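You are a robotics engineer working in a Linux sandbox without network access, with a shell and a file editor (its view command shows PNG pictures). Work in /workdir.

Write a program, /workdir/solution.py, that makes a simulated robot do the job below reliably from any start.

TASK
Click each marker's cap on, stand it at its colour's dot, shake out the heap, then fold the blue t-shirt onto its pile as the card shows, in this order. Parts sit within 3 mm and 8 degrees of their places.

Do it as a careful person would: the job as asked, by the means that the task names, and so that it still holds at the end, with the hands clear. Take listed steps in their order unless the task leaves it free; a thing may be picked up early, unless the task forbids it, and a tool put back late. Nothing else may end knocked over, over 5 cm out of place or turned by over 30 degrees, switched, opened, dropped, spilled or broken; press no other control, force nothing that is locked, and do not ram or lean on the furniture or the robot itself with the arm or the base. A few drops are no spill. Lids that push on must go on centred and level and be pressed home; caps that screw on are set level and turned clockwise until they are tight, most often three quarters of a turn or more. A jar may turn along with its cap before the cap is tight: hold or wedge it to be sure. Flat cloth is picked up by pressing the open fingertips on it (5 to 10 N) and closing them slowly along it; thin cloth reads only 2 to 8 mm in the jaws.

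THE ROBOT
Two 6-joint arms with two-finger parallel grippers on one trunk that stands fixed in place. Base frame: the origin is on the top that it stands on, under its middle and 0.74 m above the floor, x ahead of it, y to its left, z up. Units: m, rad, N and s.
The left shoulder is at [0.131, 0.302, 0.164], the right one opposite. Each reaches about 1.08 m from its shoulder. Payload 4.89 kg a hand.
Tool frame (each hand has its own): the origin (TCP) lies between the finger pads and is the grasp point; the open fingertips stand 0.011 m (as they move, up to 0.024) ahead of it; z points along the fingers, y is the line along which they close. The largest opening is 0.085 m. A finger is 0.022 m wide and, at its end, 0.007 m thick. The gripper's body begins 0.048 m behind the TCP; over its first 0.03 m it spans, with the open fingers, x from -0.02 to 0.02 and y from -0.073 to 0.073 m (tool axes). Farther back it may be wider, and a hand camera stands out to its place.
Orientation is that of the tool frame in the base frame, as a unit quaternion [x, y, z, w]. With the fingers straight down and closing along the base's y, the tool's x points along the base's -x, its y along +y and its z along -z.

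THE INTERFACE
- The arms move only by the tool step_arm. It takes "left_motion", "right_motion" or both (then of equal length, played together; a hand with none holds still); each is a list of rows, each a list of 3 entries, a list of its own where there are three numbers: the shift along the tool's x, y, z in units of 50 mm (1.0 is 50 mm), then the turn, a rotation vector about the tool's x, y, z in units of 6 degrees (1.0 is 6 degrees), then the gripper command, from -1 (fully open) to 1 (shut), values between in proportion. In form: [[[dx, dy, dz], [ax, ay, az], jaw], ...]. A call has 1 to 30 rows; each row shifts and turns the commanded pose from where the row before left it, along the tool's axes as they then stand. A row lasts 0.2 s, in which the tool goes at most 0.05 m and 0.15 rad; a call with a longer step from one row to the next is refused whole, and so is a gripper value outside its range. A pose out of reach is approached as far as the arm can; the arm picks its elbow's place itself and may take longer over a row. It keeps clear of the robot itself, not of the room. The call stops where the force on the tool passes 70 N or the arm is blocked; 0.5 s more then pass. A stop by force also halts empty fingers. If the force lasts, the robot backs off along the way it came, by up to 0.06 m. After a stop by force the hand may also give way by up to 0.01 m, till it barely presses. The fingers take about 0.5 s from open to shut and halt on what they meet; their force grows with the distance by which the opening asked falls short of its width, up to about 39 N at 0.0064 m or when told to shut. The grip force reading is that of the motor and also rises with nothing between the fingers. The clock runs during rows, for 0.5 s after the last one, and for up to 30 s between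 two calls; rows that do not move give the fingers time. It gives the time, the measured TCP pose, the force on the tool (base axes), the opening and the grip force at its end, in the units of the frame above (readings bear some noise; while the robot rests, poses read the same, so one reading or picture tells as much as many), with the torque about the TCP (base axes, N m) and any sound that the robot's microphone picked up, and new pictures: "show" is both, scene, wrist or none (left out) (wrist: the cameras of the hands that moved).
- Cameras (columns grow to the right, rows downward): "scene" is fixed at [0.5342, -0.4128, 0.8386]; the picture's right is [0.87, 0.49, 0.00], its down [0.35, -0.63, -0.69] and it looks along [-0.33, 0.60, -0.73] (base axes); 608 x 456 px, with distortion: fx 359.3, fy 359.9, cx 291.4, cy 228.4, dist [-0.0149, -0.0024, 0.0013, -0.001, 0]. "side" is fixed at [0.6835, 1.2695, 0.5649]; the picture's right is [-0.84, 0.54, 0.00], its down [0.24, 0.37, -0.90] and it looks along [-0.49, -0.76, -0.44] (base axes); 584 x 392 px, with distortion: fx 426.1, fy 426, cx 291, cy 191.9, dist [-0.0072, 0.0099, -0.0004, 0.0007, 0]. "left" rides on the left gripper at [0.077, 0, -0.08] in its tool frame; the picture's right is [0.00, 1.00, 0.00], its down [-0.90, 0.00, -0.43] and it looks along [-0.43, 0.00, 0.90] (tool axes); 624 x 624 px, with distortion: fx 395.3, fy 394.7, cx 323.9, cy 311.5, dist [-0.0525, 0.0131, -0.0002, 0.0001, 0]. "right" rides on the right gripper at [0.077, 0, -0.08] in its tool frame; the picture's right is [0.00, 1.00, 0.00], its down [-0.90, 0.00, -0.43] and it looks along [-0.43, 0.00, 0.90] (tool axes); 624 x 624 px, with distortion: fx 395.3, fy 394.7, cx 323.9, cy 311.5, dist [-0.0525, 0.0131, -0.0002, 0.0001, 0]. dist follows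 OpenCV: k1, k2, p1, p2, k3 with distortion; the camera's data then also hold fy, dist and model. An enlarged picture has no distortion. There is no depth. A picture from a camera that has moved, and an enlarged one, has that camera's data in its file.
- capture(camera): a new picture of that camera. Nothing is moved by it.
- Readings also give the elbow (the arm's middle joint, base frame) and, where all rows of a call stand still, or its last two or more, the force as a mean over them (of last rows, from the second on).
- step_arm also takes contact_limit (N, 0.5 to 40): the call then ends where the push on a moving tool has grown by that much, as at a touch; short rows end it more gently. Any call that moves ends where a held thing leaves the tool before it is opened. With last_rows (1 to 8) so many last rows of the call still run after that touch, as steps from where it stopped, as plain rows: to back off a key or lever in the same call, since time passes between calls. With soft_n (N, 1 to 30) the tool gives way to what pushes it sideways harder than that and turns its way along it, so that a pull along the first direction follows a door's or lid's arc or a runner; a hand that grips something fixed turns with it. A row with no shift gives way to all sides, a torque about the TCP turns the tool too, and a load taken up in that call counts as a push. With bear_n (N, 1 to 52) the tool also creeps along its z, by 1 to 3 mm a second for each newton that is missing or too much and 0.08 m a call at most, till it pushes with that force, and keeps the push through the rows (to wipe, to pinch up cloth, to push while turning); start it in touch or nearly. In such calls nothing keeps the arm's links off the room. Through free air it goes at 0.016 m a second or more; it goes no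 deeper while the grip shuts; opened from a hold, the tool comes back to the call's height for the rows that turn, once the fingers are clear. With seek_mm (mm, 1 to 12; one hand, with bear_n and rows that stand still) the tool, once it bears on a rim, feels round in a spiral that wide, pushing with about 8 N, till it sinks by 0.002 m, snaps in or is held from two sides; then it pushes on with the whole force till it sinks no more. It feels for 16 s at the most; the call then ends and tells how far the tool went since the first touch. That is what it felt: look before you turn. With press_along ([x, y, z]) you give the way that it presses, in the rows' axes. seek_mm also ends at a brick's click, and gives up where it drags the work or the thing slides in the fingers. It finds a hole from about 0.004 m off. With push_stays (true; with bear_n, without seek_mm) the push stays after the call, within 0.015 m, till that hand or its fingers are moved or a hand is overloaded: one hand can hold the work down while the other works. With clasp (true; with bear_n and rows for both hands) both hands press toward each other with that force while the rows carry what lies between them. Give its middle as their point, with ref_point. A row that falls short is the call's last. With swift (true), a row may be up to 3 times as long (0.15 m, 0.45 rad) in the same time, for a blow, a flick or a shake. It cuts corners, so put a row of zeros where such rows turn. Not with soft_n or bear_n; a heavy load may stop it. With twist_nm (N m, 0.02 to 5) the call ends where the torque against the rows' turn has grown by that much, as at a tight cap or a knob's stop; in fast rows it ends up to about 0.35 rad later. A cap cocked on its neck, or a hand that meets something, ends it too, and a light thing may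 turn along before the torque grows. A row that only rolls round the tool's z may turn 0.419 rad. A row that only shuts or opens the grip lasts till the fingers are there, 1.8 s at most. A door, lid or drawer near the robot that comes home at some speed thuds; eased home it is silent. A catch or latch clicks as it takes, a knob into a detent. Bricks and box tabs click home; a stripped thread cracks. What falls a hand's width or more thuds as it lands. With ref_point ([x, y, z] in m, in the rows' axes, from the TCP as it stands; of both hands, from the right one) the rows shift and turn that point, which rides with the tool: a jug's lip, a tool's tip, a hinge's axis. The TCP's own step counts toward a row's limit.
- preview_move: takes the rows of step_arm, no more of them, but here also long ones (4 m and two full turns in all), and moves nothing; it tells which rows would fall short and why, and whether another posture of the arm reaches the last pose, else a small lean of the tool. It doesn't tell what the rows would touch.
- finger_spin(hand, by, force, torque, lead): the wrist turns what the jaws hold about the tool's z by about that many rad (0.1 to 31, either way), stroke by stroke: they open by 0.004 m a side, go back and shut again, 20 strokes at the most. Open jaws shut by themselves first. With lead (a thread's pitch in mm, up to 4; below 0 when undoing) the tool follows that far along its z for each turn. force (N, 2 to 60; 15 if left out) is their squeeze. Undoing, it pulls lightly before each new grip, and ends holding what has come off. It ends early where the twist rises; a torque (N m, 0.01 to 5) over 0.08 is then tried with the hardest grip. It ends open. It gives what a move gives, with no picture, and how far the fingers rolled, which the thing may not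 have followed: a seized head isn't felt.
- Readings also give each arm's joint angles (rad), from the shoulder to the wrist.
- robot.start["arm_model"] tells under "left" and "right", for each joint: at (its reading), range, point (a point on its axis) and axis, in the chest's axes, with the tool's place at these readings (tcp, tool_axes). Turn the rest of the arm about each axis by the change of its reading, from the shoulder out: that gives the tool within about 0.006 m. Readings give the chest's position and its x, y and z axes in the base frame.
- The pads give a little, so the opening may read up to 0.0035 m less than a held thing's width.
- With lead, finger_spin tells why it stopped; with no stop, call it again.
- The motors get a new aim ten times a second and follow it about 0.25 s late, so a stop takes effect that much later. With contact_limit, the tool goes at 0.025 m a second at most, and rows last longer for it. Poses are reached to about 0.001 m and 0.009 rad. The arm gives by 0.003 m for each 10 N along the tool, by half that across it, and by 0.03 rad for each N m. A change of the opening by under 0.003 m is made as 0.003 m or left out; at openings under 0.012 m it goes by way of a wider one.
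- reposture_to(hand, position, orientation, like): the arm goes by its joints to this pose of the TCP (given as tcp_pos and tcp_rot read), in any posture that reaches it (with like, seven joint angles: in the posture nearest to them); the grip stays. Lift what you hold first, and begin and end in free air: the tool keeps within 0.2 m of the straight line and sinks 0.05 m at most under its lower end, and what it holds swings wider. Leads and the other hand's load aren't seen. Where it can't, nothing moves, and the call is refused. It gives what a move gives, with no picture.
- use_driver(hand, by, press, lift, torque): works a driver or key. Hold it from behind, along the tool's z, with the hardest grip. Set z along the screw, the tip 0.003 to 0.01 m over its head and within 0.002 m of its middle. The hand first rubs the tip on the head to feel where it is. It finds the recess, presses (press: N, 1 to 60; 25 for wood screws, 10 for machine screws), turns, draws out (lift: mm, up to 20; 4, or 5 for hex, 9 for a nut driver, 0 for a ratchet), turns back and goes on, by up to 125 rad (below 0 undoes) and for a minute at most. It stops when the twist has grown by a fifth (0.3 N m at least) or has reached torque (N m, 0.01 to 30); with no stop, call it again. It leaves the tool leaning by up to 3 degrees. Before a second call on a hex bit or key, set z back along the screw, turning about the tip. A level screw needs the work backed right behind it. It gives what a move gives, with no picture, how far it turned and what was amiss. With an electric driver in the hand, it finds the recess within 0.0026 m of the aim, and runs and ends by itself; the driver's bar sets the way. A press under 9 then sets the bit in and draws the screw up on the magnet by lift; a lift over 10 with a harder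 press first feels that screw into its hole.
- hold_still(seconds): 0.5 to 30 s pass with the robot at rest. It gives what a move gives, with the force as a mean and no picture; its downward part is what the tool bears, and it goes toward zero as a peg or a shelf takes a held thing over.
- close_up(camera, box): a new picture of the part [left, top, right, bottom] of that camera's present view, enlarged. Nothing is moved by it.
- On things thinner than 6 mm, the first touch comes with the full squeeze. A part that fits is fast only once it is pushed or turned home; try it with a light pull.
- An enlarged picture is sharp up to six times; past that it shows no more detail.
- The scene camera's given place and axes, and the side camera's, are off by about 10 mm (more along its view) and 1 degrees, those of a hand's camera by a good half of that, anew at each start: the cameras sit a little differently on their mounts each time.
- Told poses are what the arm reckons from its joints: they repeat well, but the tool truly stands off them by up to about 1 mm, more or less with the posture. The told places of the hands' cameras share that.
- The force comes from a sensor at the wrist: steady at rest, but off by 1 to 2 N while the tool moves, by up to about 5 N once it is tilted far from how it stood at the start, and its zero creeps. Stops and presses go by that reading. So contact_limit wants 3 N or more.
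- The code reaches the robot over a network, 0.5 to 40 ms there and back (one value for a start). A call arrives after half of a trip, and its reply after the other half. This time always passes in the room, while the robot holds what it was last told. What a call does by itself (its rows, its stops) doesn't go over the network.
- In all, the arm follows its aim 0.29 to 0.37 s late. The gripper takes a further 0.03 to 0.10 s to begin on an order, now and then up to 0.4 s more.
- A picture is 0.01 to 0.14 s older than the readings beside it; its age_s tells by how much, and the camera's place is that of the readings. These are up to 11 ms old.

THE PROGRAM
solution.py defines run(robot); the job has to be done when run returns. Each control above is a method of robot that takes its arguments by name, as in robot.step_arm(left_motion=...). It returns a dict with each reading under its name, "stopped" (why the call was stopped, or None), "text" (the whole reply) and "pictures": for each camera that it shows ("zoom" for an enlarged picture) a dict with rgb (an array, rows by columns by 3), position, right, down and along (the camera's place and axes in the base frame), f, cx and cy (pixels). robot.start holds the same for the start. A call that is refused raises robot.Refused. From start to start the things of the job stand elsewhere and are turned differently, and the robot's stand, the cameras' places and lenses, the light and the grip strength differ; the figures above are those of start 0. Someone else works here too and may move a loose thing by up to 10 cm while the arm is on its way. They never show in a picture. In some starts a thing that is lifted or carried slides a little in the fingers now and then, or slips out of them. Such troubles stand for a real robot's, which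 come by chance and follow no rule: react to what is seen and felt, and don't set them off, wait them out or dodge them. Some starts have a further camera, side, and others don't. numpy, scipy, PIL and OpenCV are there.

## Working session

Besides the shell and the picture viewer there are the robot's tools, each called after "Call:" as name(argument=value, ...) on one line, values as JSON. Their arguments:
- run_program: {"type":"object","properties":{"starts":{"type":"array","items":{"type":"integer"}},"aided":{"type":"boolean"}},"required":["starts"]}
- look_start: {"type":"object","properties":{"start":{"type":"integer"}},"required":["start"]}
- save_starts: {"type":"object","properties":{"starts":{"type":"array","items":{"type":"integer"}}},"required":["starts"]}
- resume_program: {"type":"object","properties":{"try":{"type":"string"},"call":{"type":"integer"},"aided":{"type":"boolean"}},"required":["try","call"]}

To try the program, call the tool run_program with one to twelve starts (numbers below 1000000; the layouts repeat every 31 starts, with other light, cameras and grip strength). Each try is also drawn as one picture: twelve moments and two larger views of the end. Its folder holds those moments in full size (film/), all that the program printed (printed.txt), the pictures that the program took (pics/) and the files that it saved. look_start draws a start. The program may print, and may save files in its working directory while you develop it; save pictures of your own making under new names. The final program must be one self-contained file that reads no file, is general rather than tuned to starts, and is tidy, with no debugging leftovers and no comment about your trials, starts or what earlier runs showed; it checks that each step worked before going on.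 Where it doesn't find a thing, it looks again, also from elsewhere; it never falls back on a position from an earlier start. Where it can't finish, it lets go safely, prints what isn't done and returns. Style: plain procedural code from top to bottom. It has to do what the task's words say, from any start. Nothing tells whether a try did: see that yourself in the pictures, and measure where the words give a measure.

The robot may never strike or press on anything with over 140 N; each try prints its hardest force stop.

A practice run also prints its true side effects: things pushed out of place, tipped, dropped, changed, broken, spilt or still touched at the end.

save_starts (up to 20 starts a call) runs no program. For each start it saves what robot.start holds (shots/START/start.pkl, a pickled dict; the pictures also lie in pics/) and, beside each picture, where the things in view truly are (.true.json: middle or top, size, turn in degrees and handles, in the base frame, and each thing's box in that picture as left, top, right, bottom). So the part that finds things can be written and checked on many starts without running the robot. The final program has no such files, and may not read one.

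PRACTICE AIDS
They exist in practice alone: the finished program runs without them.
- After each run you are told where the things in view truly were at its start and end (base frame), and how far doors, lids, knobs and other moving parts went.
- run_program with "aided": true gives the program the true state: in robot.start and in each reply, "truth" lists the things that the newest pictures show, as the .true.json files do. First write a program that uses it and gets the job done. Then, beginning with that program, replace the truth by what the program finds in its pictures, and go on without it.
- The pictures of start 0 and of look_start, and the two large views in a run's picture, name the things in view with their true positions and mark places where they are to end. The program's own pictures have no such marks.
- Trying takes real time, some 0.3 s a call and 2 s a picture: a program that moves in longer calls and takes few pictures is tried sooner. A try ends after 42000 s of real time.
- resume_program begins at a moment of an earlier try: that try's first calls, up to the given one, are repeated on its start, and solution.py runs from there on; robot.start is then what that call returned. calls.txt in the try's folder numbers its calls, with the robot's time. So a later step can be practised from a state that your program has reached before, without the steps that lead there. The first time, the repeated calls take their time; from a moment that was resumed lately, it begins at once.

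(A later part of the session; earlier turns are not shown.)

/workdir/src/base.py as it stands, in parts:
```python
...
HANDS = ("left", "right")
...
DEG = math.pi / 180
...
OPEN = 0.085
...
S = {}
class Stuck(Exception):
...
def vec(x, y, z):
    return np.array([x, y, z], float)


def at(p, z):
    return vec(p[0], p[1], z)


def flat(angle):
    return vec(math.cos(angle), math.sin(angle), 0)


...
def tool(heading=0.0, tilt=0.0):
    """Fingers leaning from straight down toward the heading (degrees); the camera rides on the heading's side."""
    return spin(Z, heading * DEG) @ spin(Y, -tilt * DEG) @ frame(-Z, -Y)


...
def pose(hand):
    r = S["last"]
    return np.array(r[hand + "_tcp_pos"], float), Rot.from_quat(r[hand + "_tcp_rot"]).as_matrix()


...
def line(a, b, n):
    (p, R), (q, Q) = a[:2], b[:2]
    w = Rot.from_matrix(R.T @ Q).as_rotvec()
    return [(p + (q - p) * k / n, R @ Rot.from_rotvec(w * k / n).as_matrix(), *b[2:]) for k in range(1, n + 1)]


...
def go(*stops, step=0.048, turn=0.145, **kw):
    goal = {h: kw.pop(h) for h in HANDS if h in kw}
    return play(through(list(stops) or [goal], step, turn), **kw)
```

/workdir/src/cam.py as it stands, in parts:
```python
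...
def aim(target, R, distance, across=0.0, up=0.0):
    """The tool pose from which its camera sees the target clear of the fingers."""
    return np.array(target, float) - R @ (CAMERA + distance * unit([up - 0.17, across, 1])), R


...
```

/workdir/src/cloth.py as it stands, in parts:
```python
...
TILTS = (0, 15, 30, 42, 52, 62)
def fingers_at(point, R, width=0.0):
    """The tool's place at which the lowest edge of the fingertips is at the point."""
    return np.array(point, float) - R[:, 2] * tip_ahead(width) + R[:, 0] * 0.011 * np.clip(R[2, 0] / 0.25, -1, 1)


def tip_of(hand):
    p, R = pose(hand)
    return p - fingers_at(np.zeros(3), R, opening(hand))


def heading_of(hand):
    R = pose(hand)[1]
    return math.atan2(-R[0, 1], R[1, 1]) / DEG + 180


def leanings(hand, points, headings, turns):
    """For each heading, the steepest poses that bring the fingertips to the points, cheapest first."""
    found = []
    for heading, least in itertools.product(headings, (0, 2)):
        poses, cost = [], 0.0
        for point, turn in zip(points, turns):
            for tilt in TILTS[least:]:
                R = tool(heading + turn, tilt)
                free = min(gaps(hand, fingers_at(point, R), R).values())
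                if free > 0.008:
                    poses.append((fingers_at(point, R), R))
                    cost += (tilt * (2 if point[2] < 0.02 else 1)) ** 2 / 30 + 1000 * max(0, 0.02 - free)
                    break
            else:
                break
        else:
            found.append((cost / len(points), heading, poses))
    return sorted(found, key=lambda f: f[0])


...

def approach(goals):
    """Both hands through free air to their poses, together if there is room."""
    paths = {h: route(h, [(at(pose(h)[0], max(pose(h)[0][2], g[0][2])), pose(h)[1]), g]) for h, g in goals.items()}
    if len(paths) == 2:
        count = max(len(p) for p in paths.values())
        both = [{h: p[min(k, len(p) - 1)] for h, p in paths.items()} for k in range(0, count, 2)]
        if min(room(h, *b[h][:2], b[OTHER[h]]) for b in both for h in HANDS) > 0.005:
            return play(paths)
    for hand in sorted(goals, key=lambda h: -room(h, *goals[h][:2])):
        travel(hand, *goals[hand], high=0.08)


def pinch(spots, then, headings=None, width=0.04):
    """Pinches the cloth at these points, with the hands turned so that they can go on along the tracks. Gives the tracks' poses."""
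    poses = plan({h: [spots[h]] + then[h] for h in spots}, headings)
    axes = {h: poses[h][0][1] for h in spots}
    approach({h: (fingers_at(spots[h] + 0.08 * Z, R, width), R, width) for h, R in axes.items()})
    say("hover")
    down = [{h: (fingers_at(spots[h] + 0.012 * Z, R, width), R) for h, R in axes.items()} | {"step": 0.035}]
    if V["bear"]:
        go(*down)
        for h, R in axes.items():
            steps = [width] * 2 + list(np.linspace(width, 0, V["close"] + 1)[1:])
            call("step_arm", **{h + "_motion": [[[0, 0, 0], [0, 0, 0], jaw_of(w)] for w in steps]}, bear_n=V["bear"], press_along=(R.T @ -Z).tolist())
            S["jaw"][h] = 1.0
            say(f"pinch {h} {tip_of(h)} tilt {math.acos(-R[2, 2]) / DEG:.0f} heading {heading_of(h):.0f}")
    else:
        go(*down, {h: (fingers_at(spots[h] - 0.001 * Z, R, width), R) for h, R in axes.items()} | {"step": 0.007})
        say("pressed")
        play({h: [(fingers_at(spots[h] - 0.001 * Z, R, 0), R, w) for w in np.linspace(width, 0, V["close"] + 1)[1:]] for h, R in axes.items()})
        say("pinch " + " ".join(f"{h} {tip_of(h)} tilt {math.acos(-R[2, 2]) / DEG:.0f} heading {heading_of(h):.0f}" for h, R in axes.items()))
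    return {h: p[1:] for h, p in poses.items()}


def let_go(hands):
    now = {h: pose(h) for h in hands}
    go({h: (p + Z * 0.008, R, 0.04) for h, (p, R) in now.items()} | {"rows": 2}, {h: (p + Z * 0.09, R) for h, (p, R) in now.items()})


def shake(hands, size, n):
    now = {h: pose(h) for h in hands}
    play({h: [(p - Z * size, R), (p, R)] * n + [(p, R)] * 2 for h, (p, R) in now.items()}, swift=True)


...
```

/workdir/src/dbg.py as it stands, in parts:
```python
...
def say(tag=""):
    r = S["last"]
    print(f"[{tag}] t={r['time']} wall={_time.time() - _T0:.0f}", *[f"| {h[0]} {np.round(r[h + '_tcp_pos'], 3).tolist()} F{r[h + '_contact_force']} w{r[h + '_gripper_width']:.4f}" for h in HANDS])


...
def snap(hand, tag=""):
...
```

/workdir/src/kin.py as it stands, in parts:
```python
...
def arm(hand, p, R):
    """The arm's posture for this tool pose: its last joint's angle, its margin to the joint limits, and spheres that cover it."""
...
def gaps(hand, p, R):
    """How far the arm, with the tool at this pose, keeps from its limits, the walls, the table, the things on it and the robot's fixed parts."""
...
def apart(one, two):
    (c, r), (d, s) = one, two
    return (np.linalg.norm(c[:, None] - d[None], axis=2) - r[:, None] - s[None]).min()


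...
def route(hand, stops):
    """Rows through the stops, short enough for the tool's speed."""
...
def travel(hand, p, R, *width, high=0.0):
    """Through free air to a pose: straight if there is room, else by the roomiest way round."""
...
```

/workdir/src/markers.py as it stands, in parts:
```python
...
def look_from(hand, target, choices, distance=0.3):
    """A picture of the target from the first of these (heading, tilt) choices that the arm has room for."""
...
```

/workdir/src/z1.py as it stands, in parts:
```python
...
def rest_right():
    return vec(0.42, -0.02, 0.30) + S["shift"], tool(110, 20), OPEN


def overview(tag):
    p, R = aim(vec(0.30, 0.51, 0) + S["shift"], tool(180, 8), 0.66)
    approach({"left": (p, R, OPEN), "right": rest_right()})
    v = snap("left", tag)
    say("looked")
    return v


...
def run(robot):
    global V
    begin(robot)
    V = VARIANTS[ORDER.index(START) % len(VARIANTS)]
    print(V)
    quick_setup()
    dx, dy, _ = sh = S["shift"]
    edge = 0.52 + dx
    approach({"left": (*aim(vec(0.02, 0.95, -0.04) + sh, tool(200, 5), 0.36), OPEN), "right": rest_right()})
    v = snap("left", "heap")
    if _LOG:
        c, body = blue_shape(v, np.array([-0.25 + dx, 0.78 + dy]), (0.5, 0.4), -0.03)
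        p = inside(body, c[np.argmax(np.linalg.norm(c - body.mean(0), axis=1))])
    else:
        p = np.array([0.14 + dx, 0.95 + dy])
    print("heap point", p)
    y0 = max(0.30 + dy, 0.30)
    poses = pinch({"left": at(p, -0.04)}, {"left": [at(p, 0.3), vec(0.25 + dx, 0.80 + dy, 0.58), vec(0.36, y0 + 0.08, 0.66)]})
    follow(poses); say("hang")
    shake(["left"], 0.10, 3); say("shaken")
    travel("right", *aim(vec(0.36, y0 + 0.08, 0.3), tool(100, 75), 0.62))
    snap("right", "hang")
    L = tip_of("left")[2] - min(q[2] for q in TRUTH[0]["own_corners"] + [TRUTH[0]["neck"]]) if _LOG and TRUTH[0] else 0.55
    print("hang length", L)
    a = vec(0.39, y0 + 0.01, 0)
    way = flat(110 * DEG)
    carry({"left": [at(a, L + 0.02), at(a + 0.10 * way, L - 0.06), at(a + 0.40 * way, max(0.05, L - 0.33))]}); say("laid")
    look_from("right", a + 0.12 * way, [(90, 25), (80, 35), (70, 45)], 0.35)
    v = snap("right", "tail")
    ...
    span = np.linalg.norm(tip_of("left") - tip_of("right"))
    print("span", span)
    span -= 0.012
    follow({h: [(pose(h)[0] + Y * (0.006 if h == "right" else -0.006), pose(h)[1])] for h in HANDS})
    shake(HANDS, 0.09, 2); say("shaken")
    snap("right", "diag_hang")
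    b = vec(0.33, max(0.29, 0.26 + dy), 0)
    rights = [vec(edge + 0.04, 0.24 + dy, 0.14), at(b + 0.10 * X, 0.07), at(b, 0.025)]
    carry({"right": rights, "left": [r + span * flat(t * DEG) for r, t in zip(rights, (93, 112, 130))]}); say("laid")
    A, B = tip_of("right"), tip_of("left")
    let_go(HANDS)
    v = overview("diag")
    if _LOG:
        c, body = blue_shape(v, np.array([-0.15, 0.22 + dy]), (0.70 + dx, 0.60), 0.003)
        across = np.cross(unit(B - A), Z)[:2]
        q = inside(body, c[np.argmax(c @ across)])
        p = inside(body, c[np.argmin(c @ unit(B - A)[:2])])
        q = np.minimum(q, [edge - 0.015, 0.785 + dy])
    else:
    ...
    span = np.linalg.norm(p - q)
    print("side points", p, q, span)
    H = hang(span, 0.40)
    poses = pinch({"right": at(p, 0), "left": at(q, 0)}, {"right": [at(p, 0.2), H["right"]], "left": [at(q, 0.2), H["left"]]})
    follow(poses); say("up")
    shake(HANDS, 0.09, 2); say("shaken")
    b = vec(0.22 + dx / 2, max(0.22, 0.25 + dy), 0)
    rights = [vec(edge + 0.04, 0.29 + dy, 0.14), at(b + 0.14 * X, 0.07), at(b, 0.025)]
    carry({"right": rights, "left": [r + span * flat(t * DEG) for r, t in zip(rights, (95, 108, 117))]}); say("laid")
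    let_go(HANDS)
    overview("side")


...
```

```bash
cd /workdir; python - <<'E'
c=open('src/cloth.py').read()
old=c[c.index('def leanings'):c.index('def approach')]
new='''def between(poses):
    return [q for a, b in zip(poses, poses[1:]) for q in line(a, b, 3)]


def leanings(hand, points, headings, turns):
    """For each heading, the steepest poses that bring the fingertips to the points: (cost, heading, poses)."""
    found = {}
    for heading, least in itertools.product(headings, (0, 2, 3)):
        poses, tilts, cost = [], [], 0.0
        for point, turn in zip(points, turns):
            for tilt in TILTS[least:]:
                R = tool(heading + turn, tilt)
                free = min(gaps(hand, fingers_at(point, R), R).values())
                if free > 0.008:
                    poses, tilts = poses + [(fingers_at(point, R), R)], tilts + [tilt]
                    cost += (tilt * (2 if point[2] < 0.02 else 1)) ** 2 / 30 + 1000 * max(0, 0.02 - free)
                    break
            else:
                break
        if len(poses) < len(points) and least == 0:
            headings = [h for h in headings if h != heading]
        if len(poses) == len(points):
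            found[heading, *tilts] = (cost / len(points), heading, poses)
    return list(found.values())


def plan(tracks, turns=None, free_hands=()):
    """Tool poses that take each hand's fingertips along its track of points, with room for both arms.
    Free hands begin at their first point, turned as suits best; the others go on from where they are and turn as little as they can."""
    options = {}
    for hand, points in tracks.items():
        now = heading_of(hand)
        headings = range(0, 360, 20) if hand in free_hands else [now + d for d in (0, -20, 20, -45, 45, -75, 75)]
        start = points and [pose(hand)] * (hand not in free_hands)
        options[hand] = [{"cost": cost + abs((heading - now + 180) % 360 - 180) * (0.03 if hand in free_hands else 1), "poses": poses, "all": start + poses}
                         for cost, heading, poses in leanings(hand, points, headings, (turns or {}).get(hand, [0] * len(points)))]
    best = (-np.inf, None)
    for choice in sorted(itertools.product(*options.values()), key=lambda c: sum(o["cost"] for o in c))[:400]:
        for hand, option in zip(tracks, choice):
            if "arms" not in option:
                dense = option["poses"][:1] * (hand in free_hands) + between(option["all"])
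                option["arms"] = [arm(hand, *q)[2:] for q in dense]
                option["free"] = min(min(gaps(hand, *q).values()) for q in dense) + 0.006
        free = min(o["free"] for o in choice)
        others = choice[1]["arms"] if len(choice) == 2 else [arm(h, *pose(h))[2:] for h in HANDS if h not in tracks] * len(choice[0]["arms"])
        for one, two in zip(choice[0]["arms"][::-1], others[::-1]):
            free = min(free, apart(one, two)) if free > best[0] else free
        best = max(best, (free, choice), key=lambda b: b[0])
        if free > 0.012:
            break
    if best[0] < 0.002:
        raise Stuck("the arms have no room for a move with the shirt")
    return {hand: option["poses"] for hand, option in zip(tracks, best[1])}


def follow(poses, step=0.048, **kw):
    count = len(next(iter(poses.values())))
    return go(*[{h: p[k] for h, p in poses.items()} for k in range(count)], step=step, **kw)


def carry(tracks, turns=None, step=0.048, **kw):
    return follow(plan(tracks, turns), step, **kw)


def lay(tracks, turns=None):
    """Takes the held cloth along the tracks, lets go of it and lifts the hands off."""
    turns = turns and {h: t + t[-1:] for h, t in turns.items()}
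    poses = plan({h: t + [t[-1] + 0.07 * Z] for h, t in tracks.items()}, turns)
    follow({h: p[:-1] for h, p in poses.items()})
    say("laid")
    go({h: (p[-2][0] + 0.008 * Z, p[-2][1], 0.04) for h, p in poses.items()} | {"rows": 2}, {h: p[-1] for h, p in poses.items()})


'''
c=c.replace(old,new)
c=c.replace('''def pinch(spots, then, headings=None, width=0.04):''','''def pinch(spots, then, turns=None, width=0.04):''').replace("for h in spots}, headings)","for h in spots}, turns, spots)")
c=c[:c.index('def let_go')]+c[c.index('def shake'):]
c=c.replace('''        if len(poses) < len(points) and least == 0:
            headings = [h for h in headings if h != heading]
''','').replace("start = points and [pose","start = [pose")
c+='''

def lookout(hand, target, distance, headings):
    """The steepest pose with room from which the hand's camera sees the target."""
    for tilt, heading in itertools.product((8, 18, 28, 40, 55, 70), headings):
        p, R = aim(target, tool(heading, tilt), distance)
        if min(gaps(hand, p, R).values()) > 0.015:
            return p, R, OPEN
    raise Stuck("there is no room to look at the shirt")
'''
open('src/cloth.py','w').write(c)
z=open('src/z1.py').read()
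z=z.replace('''    p, R = aim(vec(0.30, 0.51, 0) + S["shift"], tool(180, 8), 0.66)
    approach({"left": (p, R, OPEN), "right": rest_right()})''','''    approach({"left": lookout("left", vec(0.30, 0.52, 0) + S["shift"], 0.66, (270, 300, 240, 330)), "right": rest_right()})''')
z=z.replace('''travel("right", *aim(vec(0.36, y0 + 0.08, 0.3), tool(100, 75), 0.62))''','''travel("right", *aim(vec(0.36, y0 + 0.08, 0.3), tool(110, 85), 0.50))''')
z=z.replace('''carry({"right": rights, "left": [r + span * flat(t * DEG) for r, t in zip(rights, (93, 112, 130))]}); say("laid")
    A, B = tip_of("right"), tip_of("left")
    let_go(HANDS)''','''lay({"right": rights, "left": [r + span * flat(t * DEG) for r, t in zip(rights, (93, 112, 130))]})
    A, B = at(tip_of("right"), 0), at(tip_of("left"), 0)''')
z=z.replace('''carry({"right": rights, "left": [r + span * flat(t * DEG) for r, t in zip(rights, (95, 108, 117))]}); say("laid")
    let_go(HANDS)''','''lay({"right": rights, "left": [r + span * flat(t * DEG) for r, t in zip(rights, (95, 108, 117))]})''')
open('src/z1.py','w').write(z)
E
./mk.sh base.py kin.py cam.py dbg.py rods.py markers.py cloth.py z1.py; time python dry.py 31 35 33 44 | grep '!!'
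```

```text
!! start 31
!! call 9 (20 rows) close {('right', 'limits'): (-0.018, 19)} {'right': [0.5, -0.01, 0.34]}
!! call 11 (30 rows) close {('right', 'limits'): (-0.008, 0)} {'right': [0.44, -0.15, 0.34]}
!! time 85.9
!! start 35
!! call 10 (8 rows) close {('right', 'limits'): (-0.093, 7)} {'right': [0.5, 0.09, 0.34]}
!! call 12 (30 rows) close {('right', 'limits'): (-0.09, 0)} {'right': [0.43, 0.24, 0.29]}
!! call 24 (18 rows) close {('left', 'other'): (-0.015, 3), ('right', 'other'): (-0.015, 3), ('right', 'limits'): (-0.004, 3)} {'left': [0.3, 0.67, 0.57], 'right': [0.42, 0.08, 0.3]}
!! time 85.7
!! start 33
!! call 9 (30 rows) close {('right', 'limits'): (-0.05, 29)} {'right': [0.5, 0.04, 0.34]}
!! call 10 (1 rows) close {('right', 'limits'): (-0.06, 0)} {'right': [0.5, 0.04, 0.34]}
!! call 12 (30 rows) close {('right', 'limits'): (-0.061, 0)} {'right': [0.39, 0.26, 0.26]}
!! time 81.6
!! start 44
!! call 9 (20 rows) close {('right', 'limits'): (-0.018, 19)} {'right': [0.5, -0.01, 0.34]}
!! call 11 (30 rows) close {('right', 'limits'): (-0.008, 0)} {'right': [0.44, -0.15, 0.34]}
!! time 82.6
real	0m6.333s
user	0m6.340s
sys	0m0.117s
```

```bash
cd /workdir; python - <<'E'
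c=open('src/cloth.py').read()
c=c.replace("route(h, [(at(pose(h)[0], max(pose(h)[0][2], g[0][2])), pose(h)[1]), g])","route(h, [g])").replace("for k in range(0, count, 2)]","for k in range(count)]")
open('src/cloth.py','w').write(c)
z=open('src/z1.py').read()
z=z.replace('''travel("right", *aim(vec(0.36, y0 + 0.08, 0.3), tool(110, 85), 0.50))
    snap("right", "hang")''','''look_from("right", vec(0.36, y0 + 0.08, 0.3), [(90, 80), (80, 80), (70, 80)], 0.5)
    snap("right", "hang")''')
open('src/z1.py','w').write(z)
E
./mk.sh base.py kin.py cam.py dbg.py rods.py markers.py cloth.py z1.py; time python dry.py 31 35 33 44 | grep '!!'
```

```text
!! start 31
!! time 72.1
!! start 35
!! time 64.5
!! start 33
!! time 65.2
!! start 44
!! call 29 (12 rows) close {('left', 'other'): (0.007, 2), ('right', 'other'): (0.007, 2)} {'left': [0.3, 0.47, 0.57], 'right': [0.42, -0.12, 0.3]}
!! time 66.5
real	0m5.681s
user	0m5.750s
sys	0m0.064s
```

```bash
cd /workdir; sed -i 's/VARIANTS\[ORDER.index(START) % len(VARIANTS)\]/VARIANTS[(ORDER.index(START) + ORDER.index(START) \/\/ 4) % len(VARIANTS)]/' src/z1.py; ./mk.sh base.py kin.py cam.py dbg.py rods.py markers.py cloth.py z1.py
```

```text
(no output)
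```

Call:
run_program(starts=[31,35,33,44,32,39,34,45], aided=true)

```text
start 31: the program crashed; ended at 60 s after 35 calls; force stops 0; side effects: none; picture: runs/013_start31/film.png
truly, at the start (base frame, m): red marker middle [0.34, -0.121, 0.017], turned 105.0 degrees; yellow marker middle [0.45, -0.121, 0.017], turned 105.0 degrees; green marker middle [0.285, -0.121, 0.017], turned 105.0 degrees; purple marker middle [0.395, -0.121, 0.017], turned 105.0 degrees; red marker cap middle [0.172, -0.002, 0.019], turned 171.0 degrees; yellow marker cap middle [0.1, -0.115, 0.019], turned -92.0 degrees; green marker cap middle [0.25, -0.17, 0.019], turned -82.0 degrees; purple marker cap middle [0.097, -0.161, 0.019], turned 22.0 degrees; blue t-shirt middle [0.051, 0.949, -0.005], its own corners (two of the hem, then the upper outer ends) [[0.031, 0.87, -0.038], [0.027, 0.948, -0.039], [0.151, 0.946, -0.039], [-0.032, 0.903, -0.037]], the middle of its top edge [0.12, 1.029, -0.038], 17% lying open; folded blue t-shirt middle [0.35, 0.081, 0.04], turned 91.0 degrees; folded blue t-shirt middle [0.342, 0.076, 0.019], turned 89.0 degrees; class board middle [0.285, -0.002, 0.011], turned 90.0 degrees; marker block middle [0.127, 0.108, 0.029], turned 90.0 degrees
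truly, at the end (base frame, m): red marker middle [0.34, -0.121, 0.017], turned 105.0 degrees; yellow marker middle [0.45, -0.121, 0.017], turned 105.0 degrees; green marker middle [0.285, -0.121, 0.017], turned 105.0 degrees; purple marker middle [0.395, -0.121, 0.017], turned 105.0 degrees; red marker cap middle [0.172, -0.002, 0.019], turned 171.0 degrees; yellow marker cap middle [0.1, -0.115, 0.019], turned -92.0 degrees; green marker cap middle [0.25, -0.17, 0.019], turned -82.0 degrees; purple marker cap middle [0.097, -0.161, 0.019], turned 22.0 degrees; blue t-shirt middle [0.03, 0.854, -0.003], its own corners (two of the hem, then the upper outer ends) [[-0.025, 0.76, 0.002], [-0.002, 0.855, -0.039], [0.049, 0.921, -0.039], [-0.047, 0.787, 0.003]], the middle of its top edge [0.029, 0.894, -0.021], 17% lying open; folded blue t-shirt middle [0.35, 0.081, 0.04], turned 91.0 degrees; folded blue t-shirt middle [0.342, 0.076, 0.019], turned 89.0 degrees; marker block middle [0.127, 0.108, 0.029], turned 90.0 degrees; class board middle [0.285, -0.002, 0.011], turned 90.0 degrees
Traceback (most recent call last):
  File "solution.py", line 1044, in run
    c, body = blue_shape(v, np.array([0.15, 0.22 + dy]), (0.40, 0.33), 0.003)
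              ~~~~~~~~~~^^^^^^^^^^^^^^^^^^^^^^^^^^^^^^^^^^^^^^^^^^^^^^^^^^^^^
  File "solution.py", line 982, in blue_shape
    m = lab == 1 + np.argmax(np.bincount(lab.ravel())[1:])
                   ~~~~~~~~~^^^^^^^^^^^^^^^^^^^^^^^^^^^^^^
ValueError: attempt to get argmax of an empty sequence

start 35: the program crashed; ended at 86 s after 49 calls; force stops 0; side effects: none; picture: runs/013_start35/film.png
truly, at the start (base frame, m): red marker middle [0.34, -0.021, 0.017], turned 105.0 degrees; yellow marker middle [0.45, -0.021, 0.017], turned 105.0 degrees; green marker middle [0.285, -0.021, 0.017], turned 105.0 degrees; purple marker middle [0.395, -0.021, 0.017], turned 105.0 degrees; red marker cap middle [0.179, -0.015, 0.019], turned -179.0 degrees; yellow marker cap middle [0.12, 0.053, 0.019], turned 173.0 degrees; green marker cap middle [0.21, -0.052, 0.03], turned -90.0 degrees; purple marker cap middle [0.109, -0.055, 0.019], turned 76.0 degrees; blue t-shirt middle [-0.03, 1.029, -0.005], its own corners (two of the hem, then the upper outer ends) [[-0.036, 0.948, -0.038], [-0.053, 1.025, -0.039], [0.069, 1.044, -0.039], [-0.104, 0.97, -0.037]], the middle of its top edge [0.024, 1.12, -0.038], 17% lying open; folded blue t-shirt middle [0.35, 0.181, 0.04], turned 91.0 degrees; folded blue t-shirt middle [0.342, 0.176, 0.019], turned 89.0 degrees; class board middle [0.285, 0.098, 0.011], turned 90.0 degrees; marker block middle [0.127, 0.208, 0.029], turned 90.0 degrees
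truly, at the end (base frame, m): red marker middle [0.34, -0.021, 0.017], turned 105.0 degrees; yellow marker middle [0.45, -0.021, 0.017], turned 105.0 degrees; green marker middle [0.285, -0.021, 0.017], turned 105.0 degrees; purple marker middle [0.395, -0.021, 0.017], turned 105.0 degrees; red marker cap middle [0.179, -0.015, 0.019], turned -179.0 degrees; yellow marker cap middle [0.12, 0.053, 0.019], turned 173.0 degrees; green marker cap middle [0.21, -0.052, 0.03], turned -90.0 degrees; purple marker cap middle [0.109, -0.055, 0.019], turned 76.0 degrees; blue t-shirt middle [0.226, 0.65, 0.006], its own corners (two of the hem, then the upper outer ends) [[0.302, 0.666, 0.002], [0.298, 0.351, 0.002], [0.481, 0.681, 0.008], [0.099, 0.721, 0.001]], the middle of its top edge [0.25, 0.841, 0.002], 66% lying open; folded blue t-shirt middle [0.35, 0.181, 0.04], turned 91.0 degrees; folded blue t-shirt middle [0.342, 0.176, 0.019], turned 89.0 degrees; marker block middle [0.127, 0.208, 0.029], turned 90.0 degrees; class board middle [0.285, 0.098, 0.011], turned 90.0 degrees
Traceback (most recent call last):
  File "solution.py", line 1076, in run
    poses = pinch({"right": at(p, 0), "left": at(q, 0)}, {"right": [at(p, 0.2), H["right"]], "left": [at(q, 0.2), H["left"]]})
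  File "solution.py", line 966, in pinch
    play({h: [(fingers_at(spots[h] - 0.001 * Z, R, 0), R, w) for w in np.linspace(width, 0, V["close"] + 1)[1:]] for h, R in axes.items()})
    ~~~~^^^^^^^^^^^^^^^^^^^^^^^^^^^^^^^^^^^^^^^^^^^^^^^^^^^^^^^^^^^^^^^^^^^^^^^^^^^^^^^^^^^^^^^^^^^^^^^^^^^^^^^^^^^^^^^^^^^^^^^^^^^^^^^^^^^
  File "solution.py", line 114, in play
    reply = call("step_arm", **{h + "_motion": r[i:i + 30] for h, r in rows.items()}, **kw)
  File "solution.py", line 408, in call
    r = _call(name, **kw)
  File "solution.py", line 64, in call
    reply = getattr(S["robot"], name)(**kw)
Refused: row 1 steps farther than a row can; nothing moved

start 33: the program crashed; ended at 82 s after 47 calls; force stops 0; side effects: none; picture: runs/013_start33/film.png
truly, at the start (base frame, m): red marker middle [0.39, -0.071, 0.017], turned 105.0 degrees; yellow marker middle [0.5, -0.071, 0.017], turned 105.0 degrees; green marker middle [0.335, -0.071, 0.017], turned 105.0 degrees; purple marker middle [0.445, -0.071, 0.017], turned 105.0 degrees; red marker cap middle [0.225, 0.04, 0.019], turned -49.0 degrees; yellow marker cap middle [0.143, 0.018, 0.019], turned 164.0 degrees; green marker cap middle [0.289, -0.096, 0.019], turned 138.0 degrees; purple marker cap middle [0.189, -0.084, 0.019], turned 59.0 degrees; blue t-shirt middle [0.11, 1.012, -0.005], its own corners (two of the hem, then the upper outer ends) [[0.102, 0.932, -0.038], [0.088, 1.009, -0.039], [0.21, 1.023, -0.039], [0.034, 0.956, -0.037]], the middle of its top edge [0.168, 1.102, -0.038], 17% lying open; folded blue t-shirt middle [0.4, 0.131, 0.04], turned 91.0 degrees; folded blue t-shirt middle [0.392, 0.126, 0.019], turned 89.0 degrees; class board middle [0.335, 0.048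, 0.011], turned 90.0 degrees
truly, at the end (base frame, m): red marker middle [0.39, -0.071, 0.017], turned 105.0 degrees; yellow marker middle [0.5, -0.071, 0.017], turned 105.0 degrees; green marker middle [0.335, -0.071, 0.017], turned 105.0 degrees; purple marker middle [0.445, -0.071, 0.017], turned 105.0 degrees; red marker cap middle [0.225, 0.04, 0.019], turned -49.0 degrees; yellow marker cap middle [0.143, 0.018, 0.019], turned 164.0 degrees; green marker cap middle [0.289, -0.096, 0.019], turned 138.0 degrees; purple marker cap middle [0.189, -0.084, 0.019], turned 59.0 degrees; blue t-shirt middle [0.207, 0.621, 0.006], its own corners (two of the hem, then the upper outer ends) [[0.291, 0.636, 0.002], [0.25, 0.328, 0.003], [0.465, 0.644, 0.008], [0.09, 0.704, 0.001]], the middle of its top edge [0.235, 0.812, 0.002], 65% lying open; folded blue t-shirt middle [0.4, 0.131, 0.04], turned 91.0 degrees; folded blue t-shirt middle [0.392, 0.126, 0.019], turned 89.0 degrees; class board middle [0.335, 0.048, 0.011], turned 90.0 degrees; marker block middle [0.177, 0.158, 0.029], turned 90.0 degrees
Traceback (most recent call last):
  File "solution.py", line 1076, in run
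    poses = pinch({"right": at(p, 0), "left": at(q, 0)}, {"right": [at(p, 0.2), H["right"]], "left": [at(q, 0.2), H["left"]]})
  File "solution.py", line 951, in pinch
    poses = plan({h: [spots[h]] + then[h] for h in spots}, turns, spots)
  File "solution.py", line 915, in plan
    raise Stuck("the arms have no room for a move with the shirt")
<run_path>.Stuck: the arms have no room for a move with the shirt

start 44: the program crashed; ended at 82 s after 47 calls; force stops 0; side effects: none; picture: runs/013_start44/film.png
truly, at the start (base frame, m): red marker middle [0.34, -0.221, 0.017], turned 104.0 degrees; yellow marker middle [0.45, -0.221, 0.017], turned 104.0 degrees; green marker middle [0.285, -0.221, 0.017], turned 104.0 degrees; purple marker middle [0.395, -0.221, 0.017], turned 104.0 degrees; red marker cap middle [0.249, -0.187, 0.019], turned -38.0 degrees; yellow marker cap middle [0.175, -0.146, 0.019], turned 115.0 degrees; green marker cap middle [0.239, -0.286, 0.019], turned -7.0 degrees; purple marker cap middle [0.166, -0.249, 0.019], turned -95.0 degrees; blue t-shirt middle [0.022, 0.857, -0.005], its own corners (two of the hem, then the upper outer ends) [[0.016, 0.776, -0.038], [-0.001, 0.853, -0.039], [0.121, 0.872, -0.039], [-0.052, 0.798, -0.037]], the middle of its top edge [0.076, 0.948, -0.038], 17% lying open; folded blue t-shirt middle [0.35, -0.019, 0.04], turned 91.0 degrees; folded blue t-shirt middle [0.342, -0.024, 0.019], turned 89.0 degrees; class board middle [0.285, -0.102, 0.011], turned 90.0 degrees; marker block middle [0.127, 0.008, 0.029], turned 90.0 degrees
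truly, at the end (base frame, m): red marker middle [0.34, -0.221, 0.017], turned 104.0 degrees; yellow marker middle [0.45, -0.221, 0.017], turned 104.0 degrees; green marker middle [0.285, -0.221, 0.017], turned 104.0 degrees; purple marker middle [0.395, -0.221, 0.017], turned 104.0 degrees; red marker cap middle [0.249, -0.187, 0.019], turned -38.0 degrees; yellow marker cap middle [0.175, -0.146, 0.019], turned 115.0 degrees; green marker cap middle [0.239, -0.286, 0.019], turned -7.0 degrees; purple marker cap middle [0.166, -0.249, 0.019], turned -95.0 degrees; blue t-shirt middle [0.213, 0.503, 0.012], its own corners (two of the hem, then the upper outer ends) [[0.252, 0.489, 0.002], [0.42, 0.422, 0.016], [0.331, 0.29, 0.004], [0.034, 0.599, 0.001]], the middle of its top edge [0.263, 0.543, 0.002], 35% lying open; folded blue t-shirt middle [0.35, -0.019, 0.04], turned 91.0 degrees; folded blue t-shirt middle [0.342, -0.024, 0.019], turned 89.0 degrees; marker block middle [0.127, 0.008, 0.029], turned 90.0 degrees; class board middle [0.285, -0.102, 0.011], turned 90.0 degrees
Traceback (most recent call last):
  File "solution.py", line 1076, in run
    poses = pinch({"right": at(p, 0), "left": at(q, 0)}, {"right": [at(p, 0.2), H["right"]], "left": [at(q, 0.2), H["left"]]})
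  File "solution.py", line 951, in pinch
    poses = plan({h: [spots[h]] + then[h] for h in spots}, turns, spots)
  File "solution.py", line 915, in plan
    raise Stuck("the arms have no room for a move with the shirt")
<run_path>.Stuck: the arms have no room for a move with the shirt

start 32: the program ran to its end; ended at 103 s after 57 calls; force stops 0; side effects: class tee is still touched; picture: runs/013_start32/film.png
truly, at the start (base frame, m): red marker middle [0.34, -0.121, 0.017], turned 104.0 degrees; yellow marker middle [0.45, -0.121, 0.017], turned 104.0 degrees; green marker middle [0.285, -0.121, 0.017], turned 104.0 degrees; purple marker middle [0.395, -0.121, 0.017], turned 104.0 degrees; red marker cap middle [0.175, -0.004, 0.018], turned 82.0 degrees; yellow marker cap middle [0.137, -0.036, 0.018], turned -166.0 degrees; green marker cap middle [0.228, -0.165, 0.019], turned 161.0 degrees; purple marker cap middle [0.03, -0.103, 0.01], turned -60.0 degrees; blue t-shirt middle [0.052, 0.956, -0.005], its own corners (two of the hem, then the upper outer ends) [[0.037, 0.877, -0.038], [0.029, 0.954, -0.039], [0.152, 0.96, -0.039], [-0.028, 0.905, -0.037]], the middle of its top edge [0.116, 1.041, -0.038], 17% lying open; folded blue t-shirt middle [0.35, 0.081, 0.04], turned 91.0 degrees; folded blue t-shirt middle [0.342, 0.076, 0.019], turned 89.0 degrees; class board middle [0.285, -0.002, 0.011], turned 90.0 degrees
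truly, at the end (base frame, m): red marker middle [0.34, -0.121, 0.017], turned 104.0 degrees; yellow marker middle [0.45, -0.121, 0.017], turned 104.0 degrees; green marker middle [0.285, -0.121, 0.017], turned 104.0 degrees; purple marker middle [0.395, -0.121, 0.017], turned 104.0 degrees; red marker cap middle [0.175, -0.004, 0.018], turned 82.0 degrees; yellow marker cap middle [0.137, -0.036, 0.018], turned -166.0 degrees; green marker cap middle [0.228, -0.165, 0.019], turned 161.0 degrees; purple marker cap middle [0.03, -0.103, 0.01], turned -60.0 degrees; blue t-shirt middle [0.314, 0.489, 0.003], its own corners (two of the hem, then the upper outer ends) [[0.506, 0.258, 0.002], [0.222, 0.234, 0.012], [0.044, 0.555, 0.012], [0.543, 0.645, -0.029]], the middle of its top edge [0.278, 0.699, 0.002], 93% lying open; folded blue t-shirt middle [0.35, 0.081, 0.04], turned 91.0 degrees; folded blue t-shirt middle [0.342, 0.076, 0.019], turned 89.0 degrees; class board middle [0.285, -0.002, 0.011], turned 90.0 degrees; marker block middle [0.127, 0.108, 0.029], turned 90.0 degrees

start 39: the program crashed; ended at 83 s after 45 calls; force stops 0; side effects: none; picture: runs/013_start39/film.png
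truly, at the start (base frame, m): red marker middle [0.34, -0.021, 0.017], turned 104.0 degrees; yellow marker middle [0.45, -0.021, 0.017], turned 104.0 degrees; green marker middle [0.285, -0.021, 0.017], turned 104.0 degrees; purple marker middle [0.395, -0.021, 0.017], turned 104.0 degrees; red marker cap middle [0.195, -0.006, 0.019], turned 179.0 degrees; yellow marker cap middle [0.107, 0.014, 0.019], turned -2.0 degrees; green marker cap middle [0.231, -0.048, 0.019], turned 180.0 degrees; purple marker cap middle [0.062, -0.045, 0.01], turned 178.0 degrees; blue t-shirt middle [-0.023, 1.049, -0.005], its own corners (two of the hem, then the upper outer ends) [[-0.032, 0.969, -0.038], [-0.046, 1.046, -0.039], [0.077, 1.06, -0.039], [-0.099, 0.993, -0.037]], the middle of its top edge [0.035, 1.139, -0.038], 17% lying open; folded blue t-shirt middle [0.35, 0.181, 0.04], turned 91.0 degrees; folded blue t-shirt middle [0.342, 0.176, 0.019], turned 89.0 degrees; class board middle [0.285, 0.098, 0.011], turned 90.0 degrees
truly, at the end (base frame, m): red marker middle [0.34, -0.021, 0.017], turned 104.0 degrees; yellow marker middle [0.45, -0.021, 0.017], turned 104.0 degrees; green marker middle [0.285, -0.021, 0.017], turned 104.0 degrees; purple marker middle [0.395, -0.021, 0.017], turned 104.0 degrees; red marker cap middle [0.195, -0.006, 0.019], turned 179.0 degrees; yellow marker cap middle [0.107, 0.014, 0.019], turned -2.0 degrees; green marker cap middle [0.231, -0.048, 0.019], turned 180.0 degrees; purple marker cap middle [0.062, -0.045, 0.01], turned 178.0 degrees; blue t-shirt middle [0.209, 0.662, 0.006], its own corners (two of the hem, then the upper outer ends) [[0.283, 0.669, 0.002], [0.271, 0.395, 0.002], [0.468, 0.679, 0.008], [0.087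, 0.747, 0.001]], the middle of its top edge [0.243, 0.848, 0.002], 65% lying open; folded blue t-shirt middle [0.35, 0.181, 0.04], turned 91.0 degrees; folded blue t-shirt middle [0.342, 0.176, 0.019], turned 89.0 degrees; class board middle [0.285, 0.098, 0.011], turned 90.0 degrees; marker block middle [0.127, 0.208, 0.029], turned 90.0 degrees
Traceback (most recent call last):
  File "solution.py", line 1076, in run
    poses = pinch({"right": at(p, 0), "left": at(q, 0)}, {"right": [at(p, 0.2), H["right"]], "left": [at(q, 0.2), H["left"]]})
  File "solution.py", line 951, in pinch
    poses = plan({h: [spots[h]] + then[h] for h in spots}, turns, spots)
  File "solution.py", line 915, in plan
    raise Stuck("the arms have no room for a move with the shirt")
<run_path>.Stuck: the arms have no room for a move with the shirt

start 34: the program crashed; ended at 93 s after 47 calls; force stops 0; side effects: none; picture: runs/013_start34/film.png
truly, at the start (base frame, m): red marker middle [0.39, -0.071, 0.017], turned 105.0 degrees; yellow marker middle [0.5, -0.071, 0.017], turned 105.0 degrees; green marker middle [0.335, -0.071, 0.017], turned 105.0 degrees; purple marker middle [0.445, -0.071, 0.017], turned 105.0 degrees; red marker cap middle [0.29, -0.063, 0.019], turned -131.0 degrees; yellow marker cap middle [0.179, 0.037, 0.019], turned 109.0 degrees; green marker cap middle [0.26, -0.102, 0.03], turned -90.0 degrees; purple marker cap middle [0.242, -0.14, 0.019], turned -8.0 degrees; blue t-shirt middle [0.071, 1.006, -0.005], its own corners (two of the hem, then the upper outer ends) [[0.058, 0.926, -0.038], [0.048, 1.004, -0.039], [0.171, 1.011, -0.039], [-0.008, 0.954, -0.037]], the middle of its top edge [0.133, 1.092, -0.038], 17%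 lying open; folded blue t-shirt middle [0.4, 0.131, 0.04], turned 91.0 degrees; folded blue t-shirt middle [0.392, 0.126, 0.019], turned 89.0 degrees; class board middle [0.335, 0.048, 0.011], turned 90.0 degrees; marker block middle [0.177, 0.158, 0.029], turned 90.0 degrees
truly, at the end (base frame, m): red marker middle [0.39, -0.071, 0.017], turned 105.0 degrees; yellow marker middle [0.5, -0.071, 0.017], turned 105.0 degrees; green marker middle [0.335, -0.071, 0.017], turned 105.0 degrees; purple marker middle [0.445, -0.071, 0.017], turned 105.0 degrees; red marker cap middle [0.29, -0.063, 0.019], turned -131.0 degrees; yellow marker cap middle [0.179, 0.037, 0.019], turned 109.0 degrees; green marker cap middle [0.26, -0.102, 0.03], turned -90.0 degrees; purple marker cap middle [0.242, -0.14, 0.019], turned -8.0 degrees; blue t-shirt middle [0.213, 0.613, 0.007], its own corners (two of the hem, then the upper outer ends) [[0.295, 0.62, 0.002], [0.29, 0.355, 0.004], [0.47, 0.63, 0.008], [0.09, 0.685, 0.001]], the middle of its top edge [0.241, 0.799, 0.002], 63% lying open; folded blue t-shirt middle [0.4, 0.131, 0.04], turned 91.0 degrees; folded blue t-shirt middle [0.392, 0.126, 0.019], turned 89.0 degrees; class board middle [0.335, 0.048, 0.011], turned 90.0 degrees; marker block middle [0.177, 0.158, 0.029], turned 90.0 degrees
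Traceback (most recent call last):
  File "solution.py", line 1076, in run
    poses = pinch({"right": at(p, 0), "left": at(q, 0)}, {"right": [at(p, 0.2), H["right"]], "left": [at(q, 0.2), H["left"]]})
  File "solution.py", line 951, in pinch
    poses = plan({h: [spots[h]] + then[h] for h in spots}, turns, spots)
  File "solution.py", line 915, in plan
    raise Stuck("the arms have no room for a move with the shirt")
<run_path>.Stuck: the arms have no room for a move with the shirt

start 45: the program crashed; ended at 103 s after 54 calls; force stops 0; side effects: class tee is still touched; picture: runs/013_start45/film.png
truly, at the start (base frame, m): red marker middle [0.34, -0.221, 0.017], turned 105.0 degrees; yellow marker middle [0.45, -0.221, 0.017], turned 105.0 degrees; green marker middle [0.285, -0.221, 0.017], turned 105.0 degrees; purple marker middle [0.395, -0.221, 0.017], turned 105.0 degrees; red marker cap middle [0.21, -0.182, 0.03], turned -90.0 degrees; yellow marker cap middle [0.149, -0.137, 0.019], turned 156.0 degrees; green marker cap middle [0.192, -0.266, 0.019], turned 11.0 degrees; purple marker cap middle [0.176, -0.231, 0.019], turned -56.0 degrees; blue t-shirt middle [-0.017, 0.86, -0.005], its own corners (two of the hem, then the upper outer ends) [[-0.024, 0.78, -0.038], [-0.04, 0.857, -0.039], [0.083, 0.873, -0.039], [-0.092, 0.803, -0.037]], the middle of its top edge [0.039, 0.95, -0.038], 17% lying open; folded blue t-shirt middle [0.35, -0.019, 0.04], turned 91.0 degrees; folded blue t-shirt middle [0.342, -0.024, 0.019], turned 89.0 degrees; class board middle [0.285, -0.102, 0.011], turned 90.0 degrees; marker block middle [0.127, 0.008, 0.029], turned 90.0 degrees
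truly, at the end (base frame, m): red marker middle [0.34, -0.221, 0.017], turned 105.0 degrees; yellow marker middle [0.45, -0.221, 0.017], turned 105.0 degrees; green marker middle [0.285, -0.221, 0.017], turned 105.0 degrees; purple marker middle [0.395, -0.221, 0.017], turned 105.0 degrees; red marker cap middle [0.21, -0.182, 0.03], turned -90.0 degrees; yellow marker cap middle [0.149, -0.137, 0.019], turned 156.0 degrees; green marker cap middle [0.192, -0.266, 0.019], turned 11.0 degrees; purple marker cap middle [0.176, -0.231, 0.019], turned -56.0 degrees; blue t-shirt middle [0.549, 0.467, 0.32], its own corners (two of the hem, then the upper outer ends) [[0.561, 0.373, 0.414], [0.546, 0.611, 0.376], [0.552, 0.469, 0.123], [0.525, 0.452, 0.364]], the middle of its top edge [0.595, 0.368, 0.363], 12% lying open
Traceback (most recent call last):
  File "solution.py", line 1081, in run
    lay({"right": rights, "left": [r + span * flat(t * DEG) for r, t in zip(rights, (95, 108, 117))]})
    ~~~^^^^^^^^^^^^^^^^^^^^^^^^^^^^^^^^^^^^^^^^^^^^^^^^^^^^^^^^^^^^^^^^^^^^^^^^^^^^^^^^^^^^^^^^^^^^^^^
  File "solution.py", line 931, in lay
    poses = plan({h: t + [t[-1] + 0.07 * Z] for h, t in tracks.items()}, turns)
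  File "solution.py", line 915, in plan
    raise Stuck("the arms have no room for a move with the shirt")
<run_path>.Stuck: the arms have no room for a move with the shirt
```

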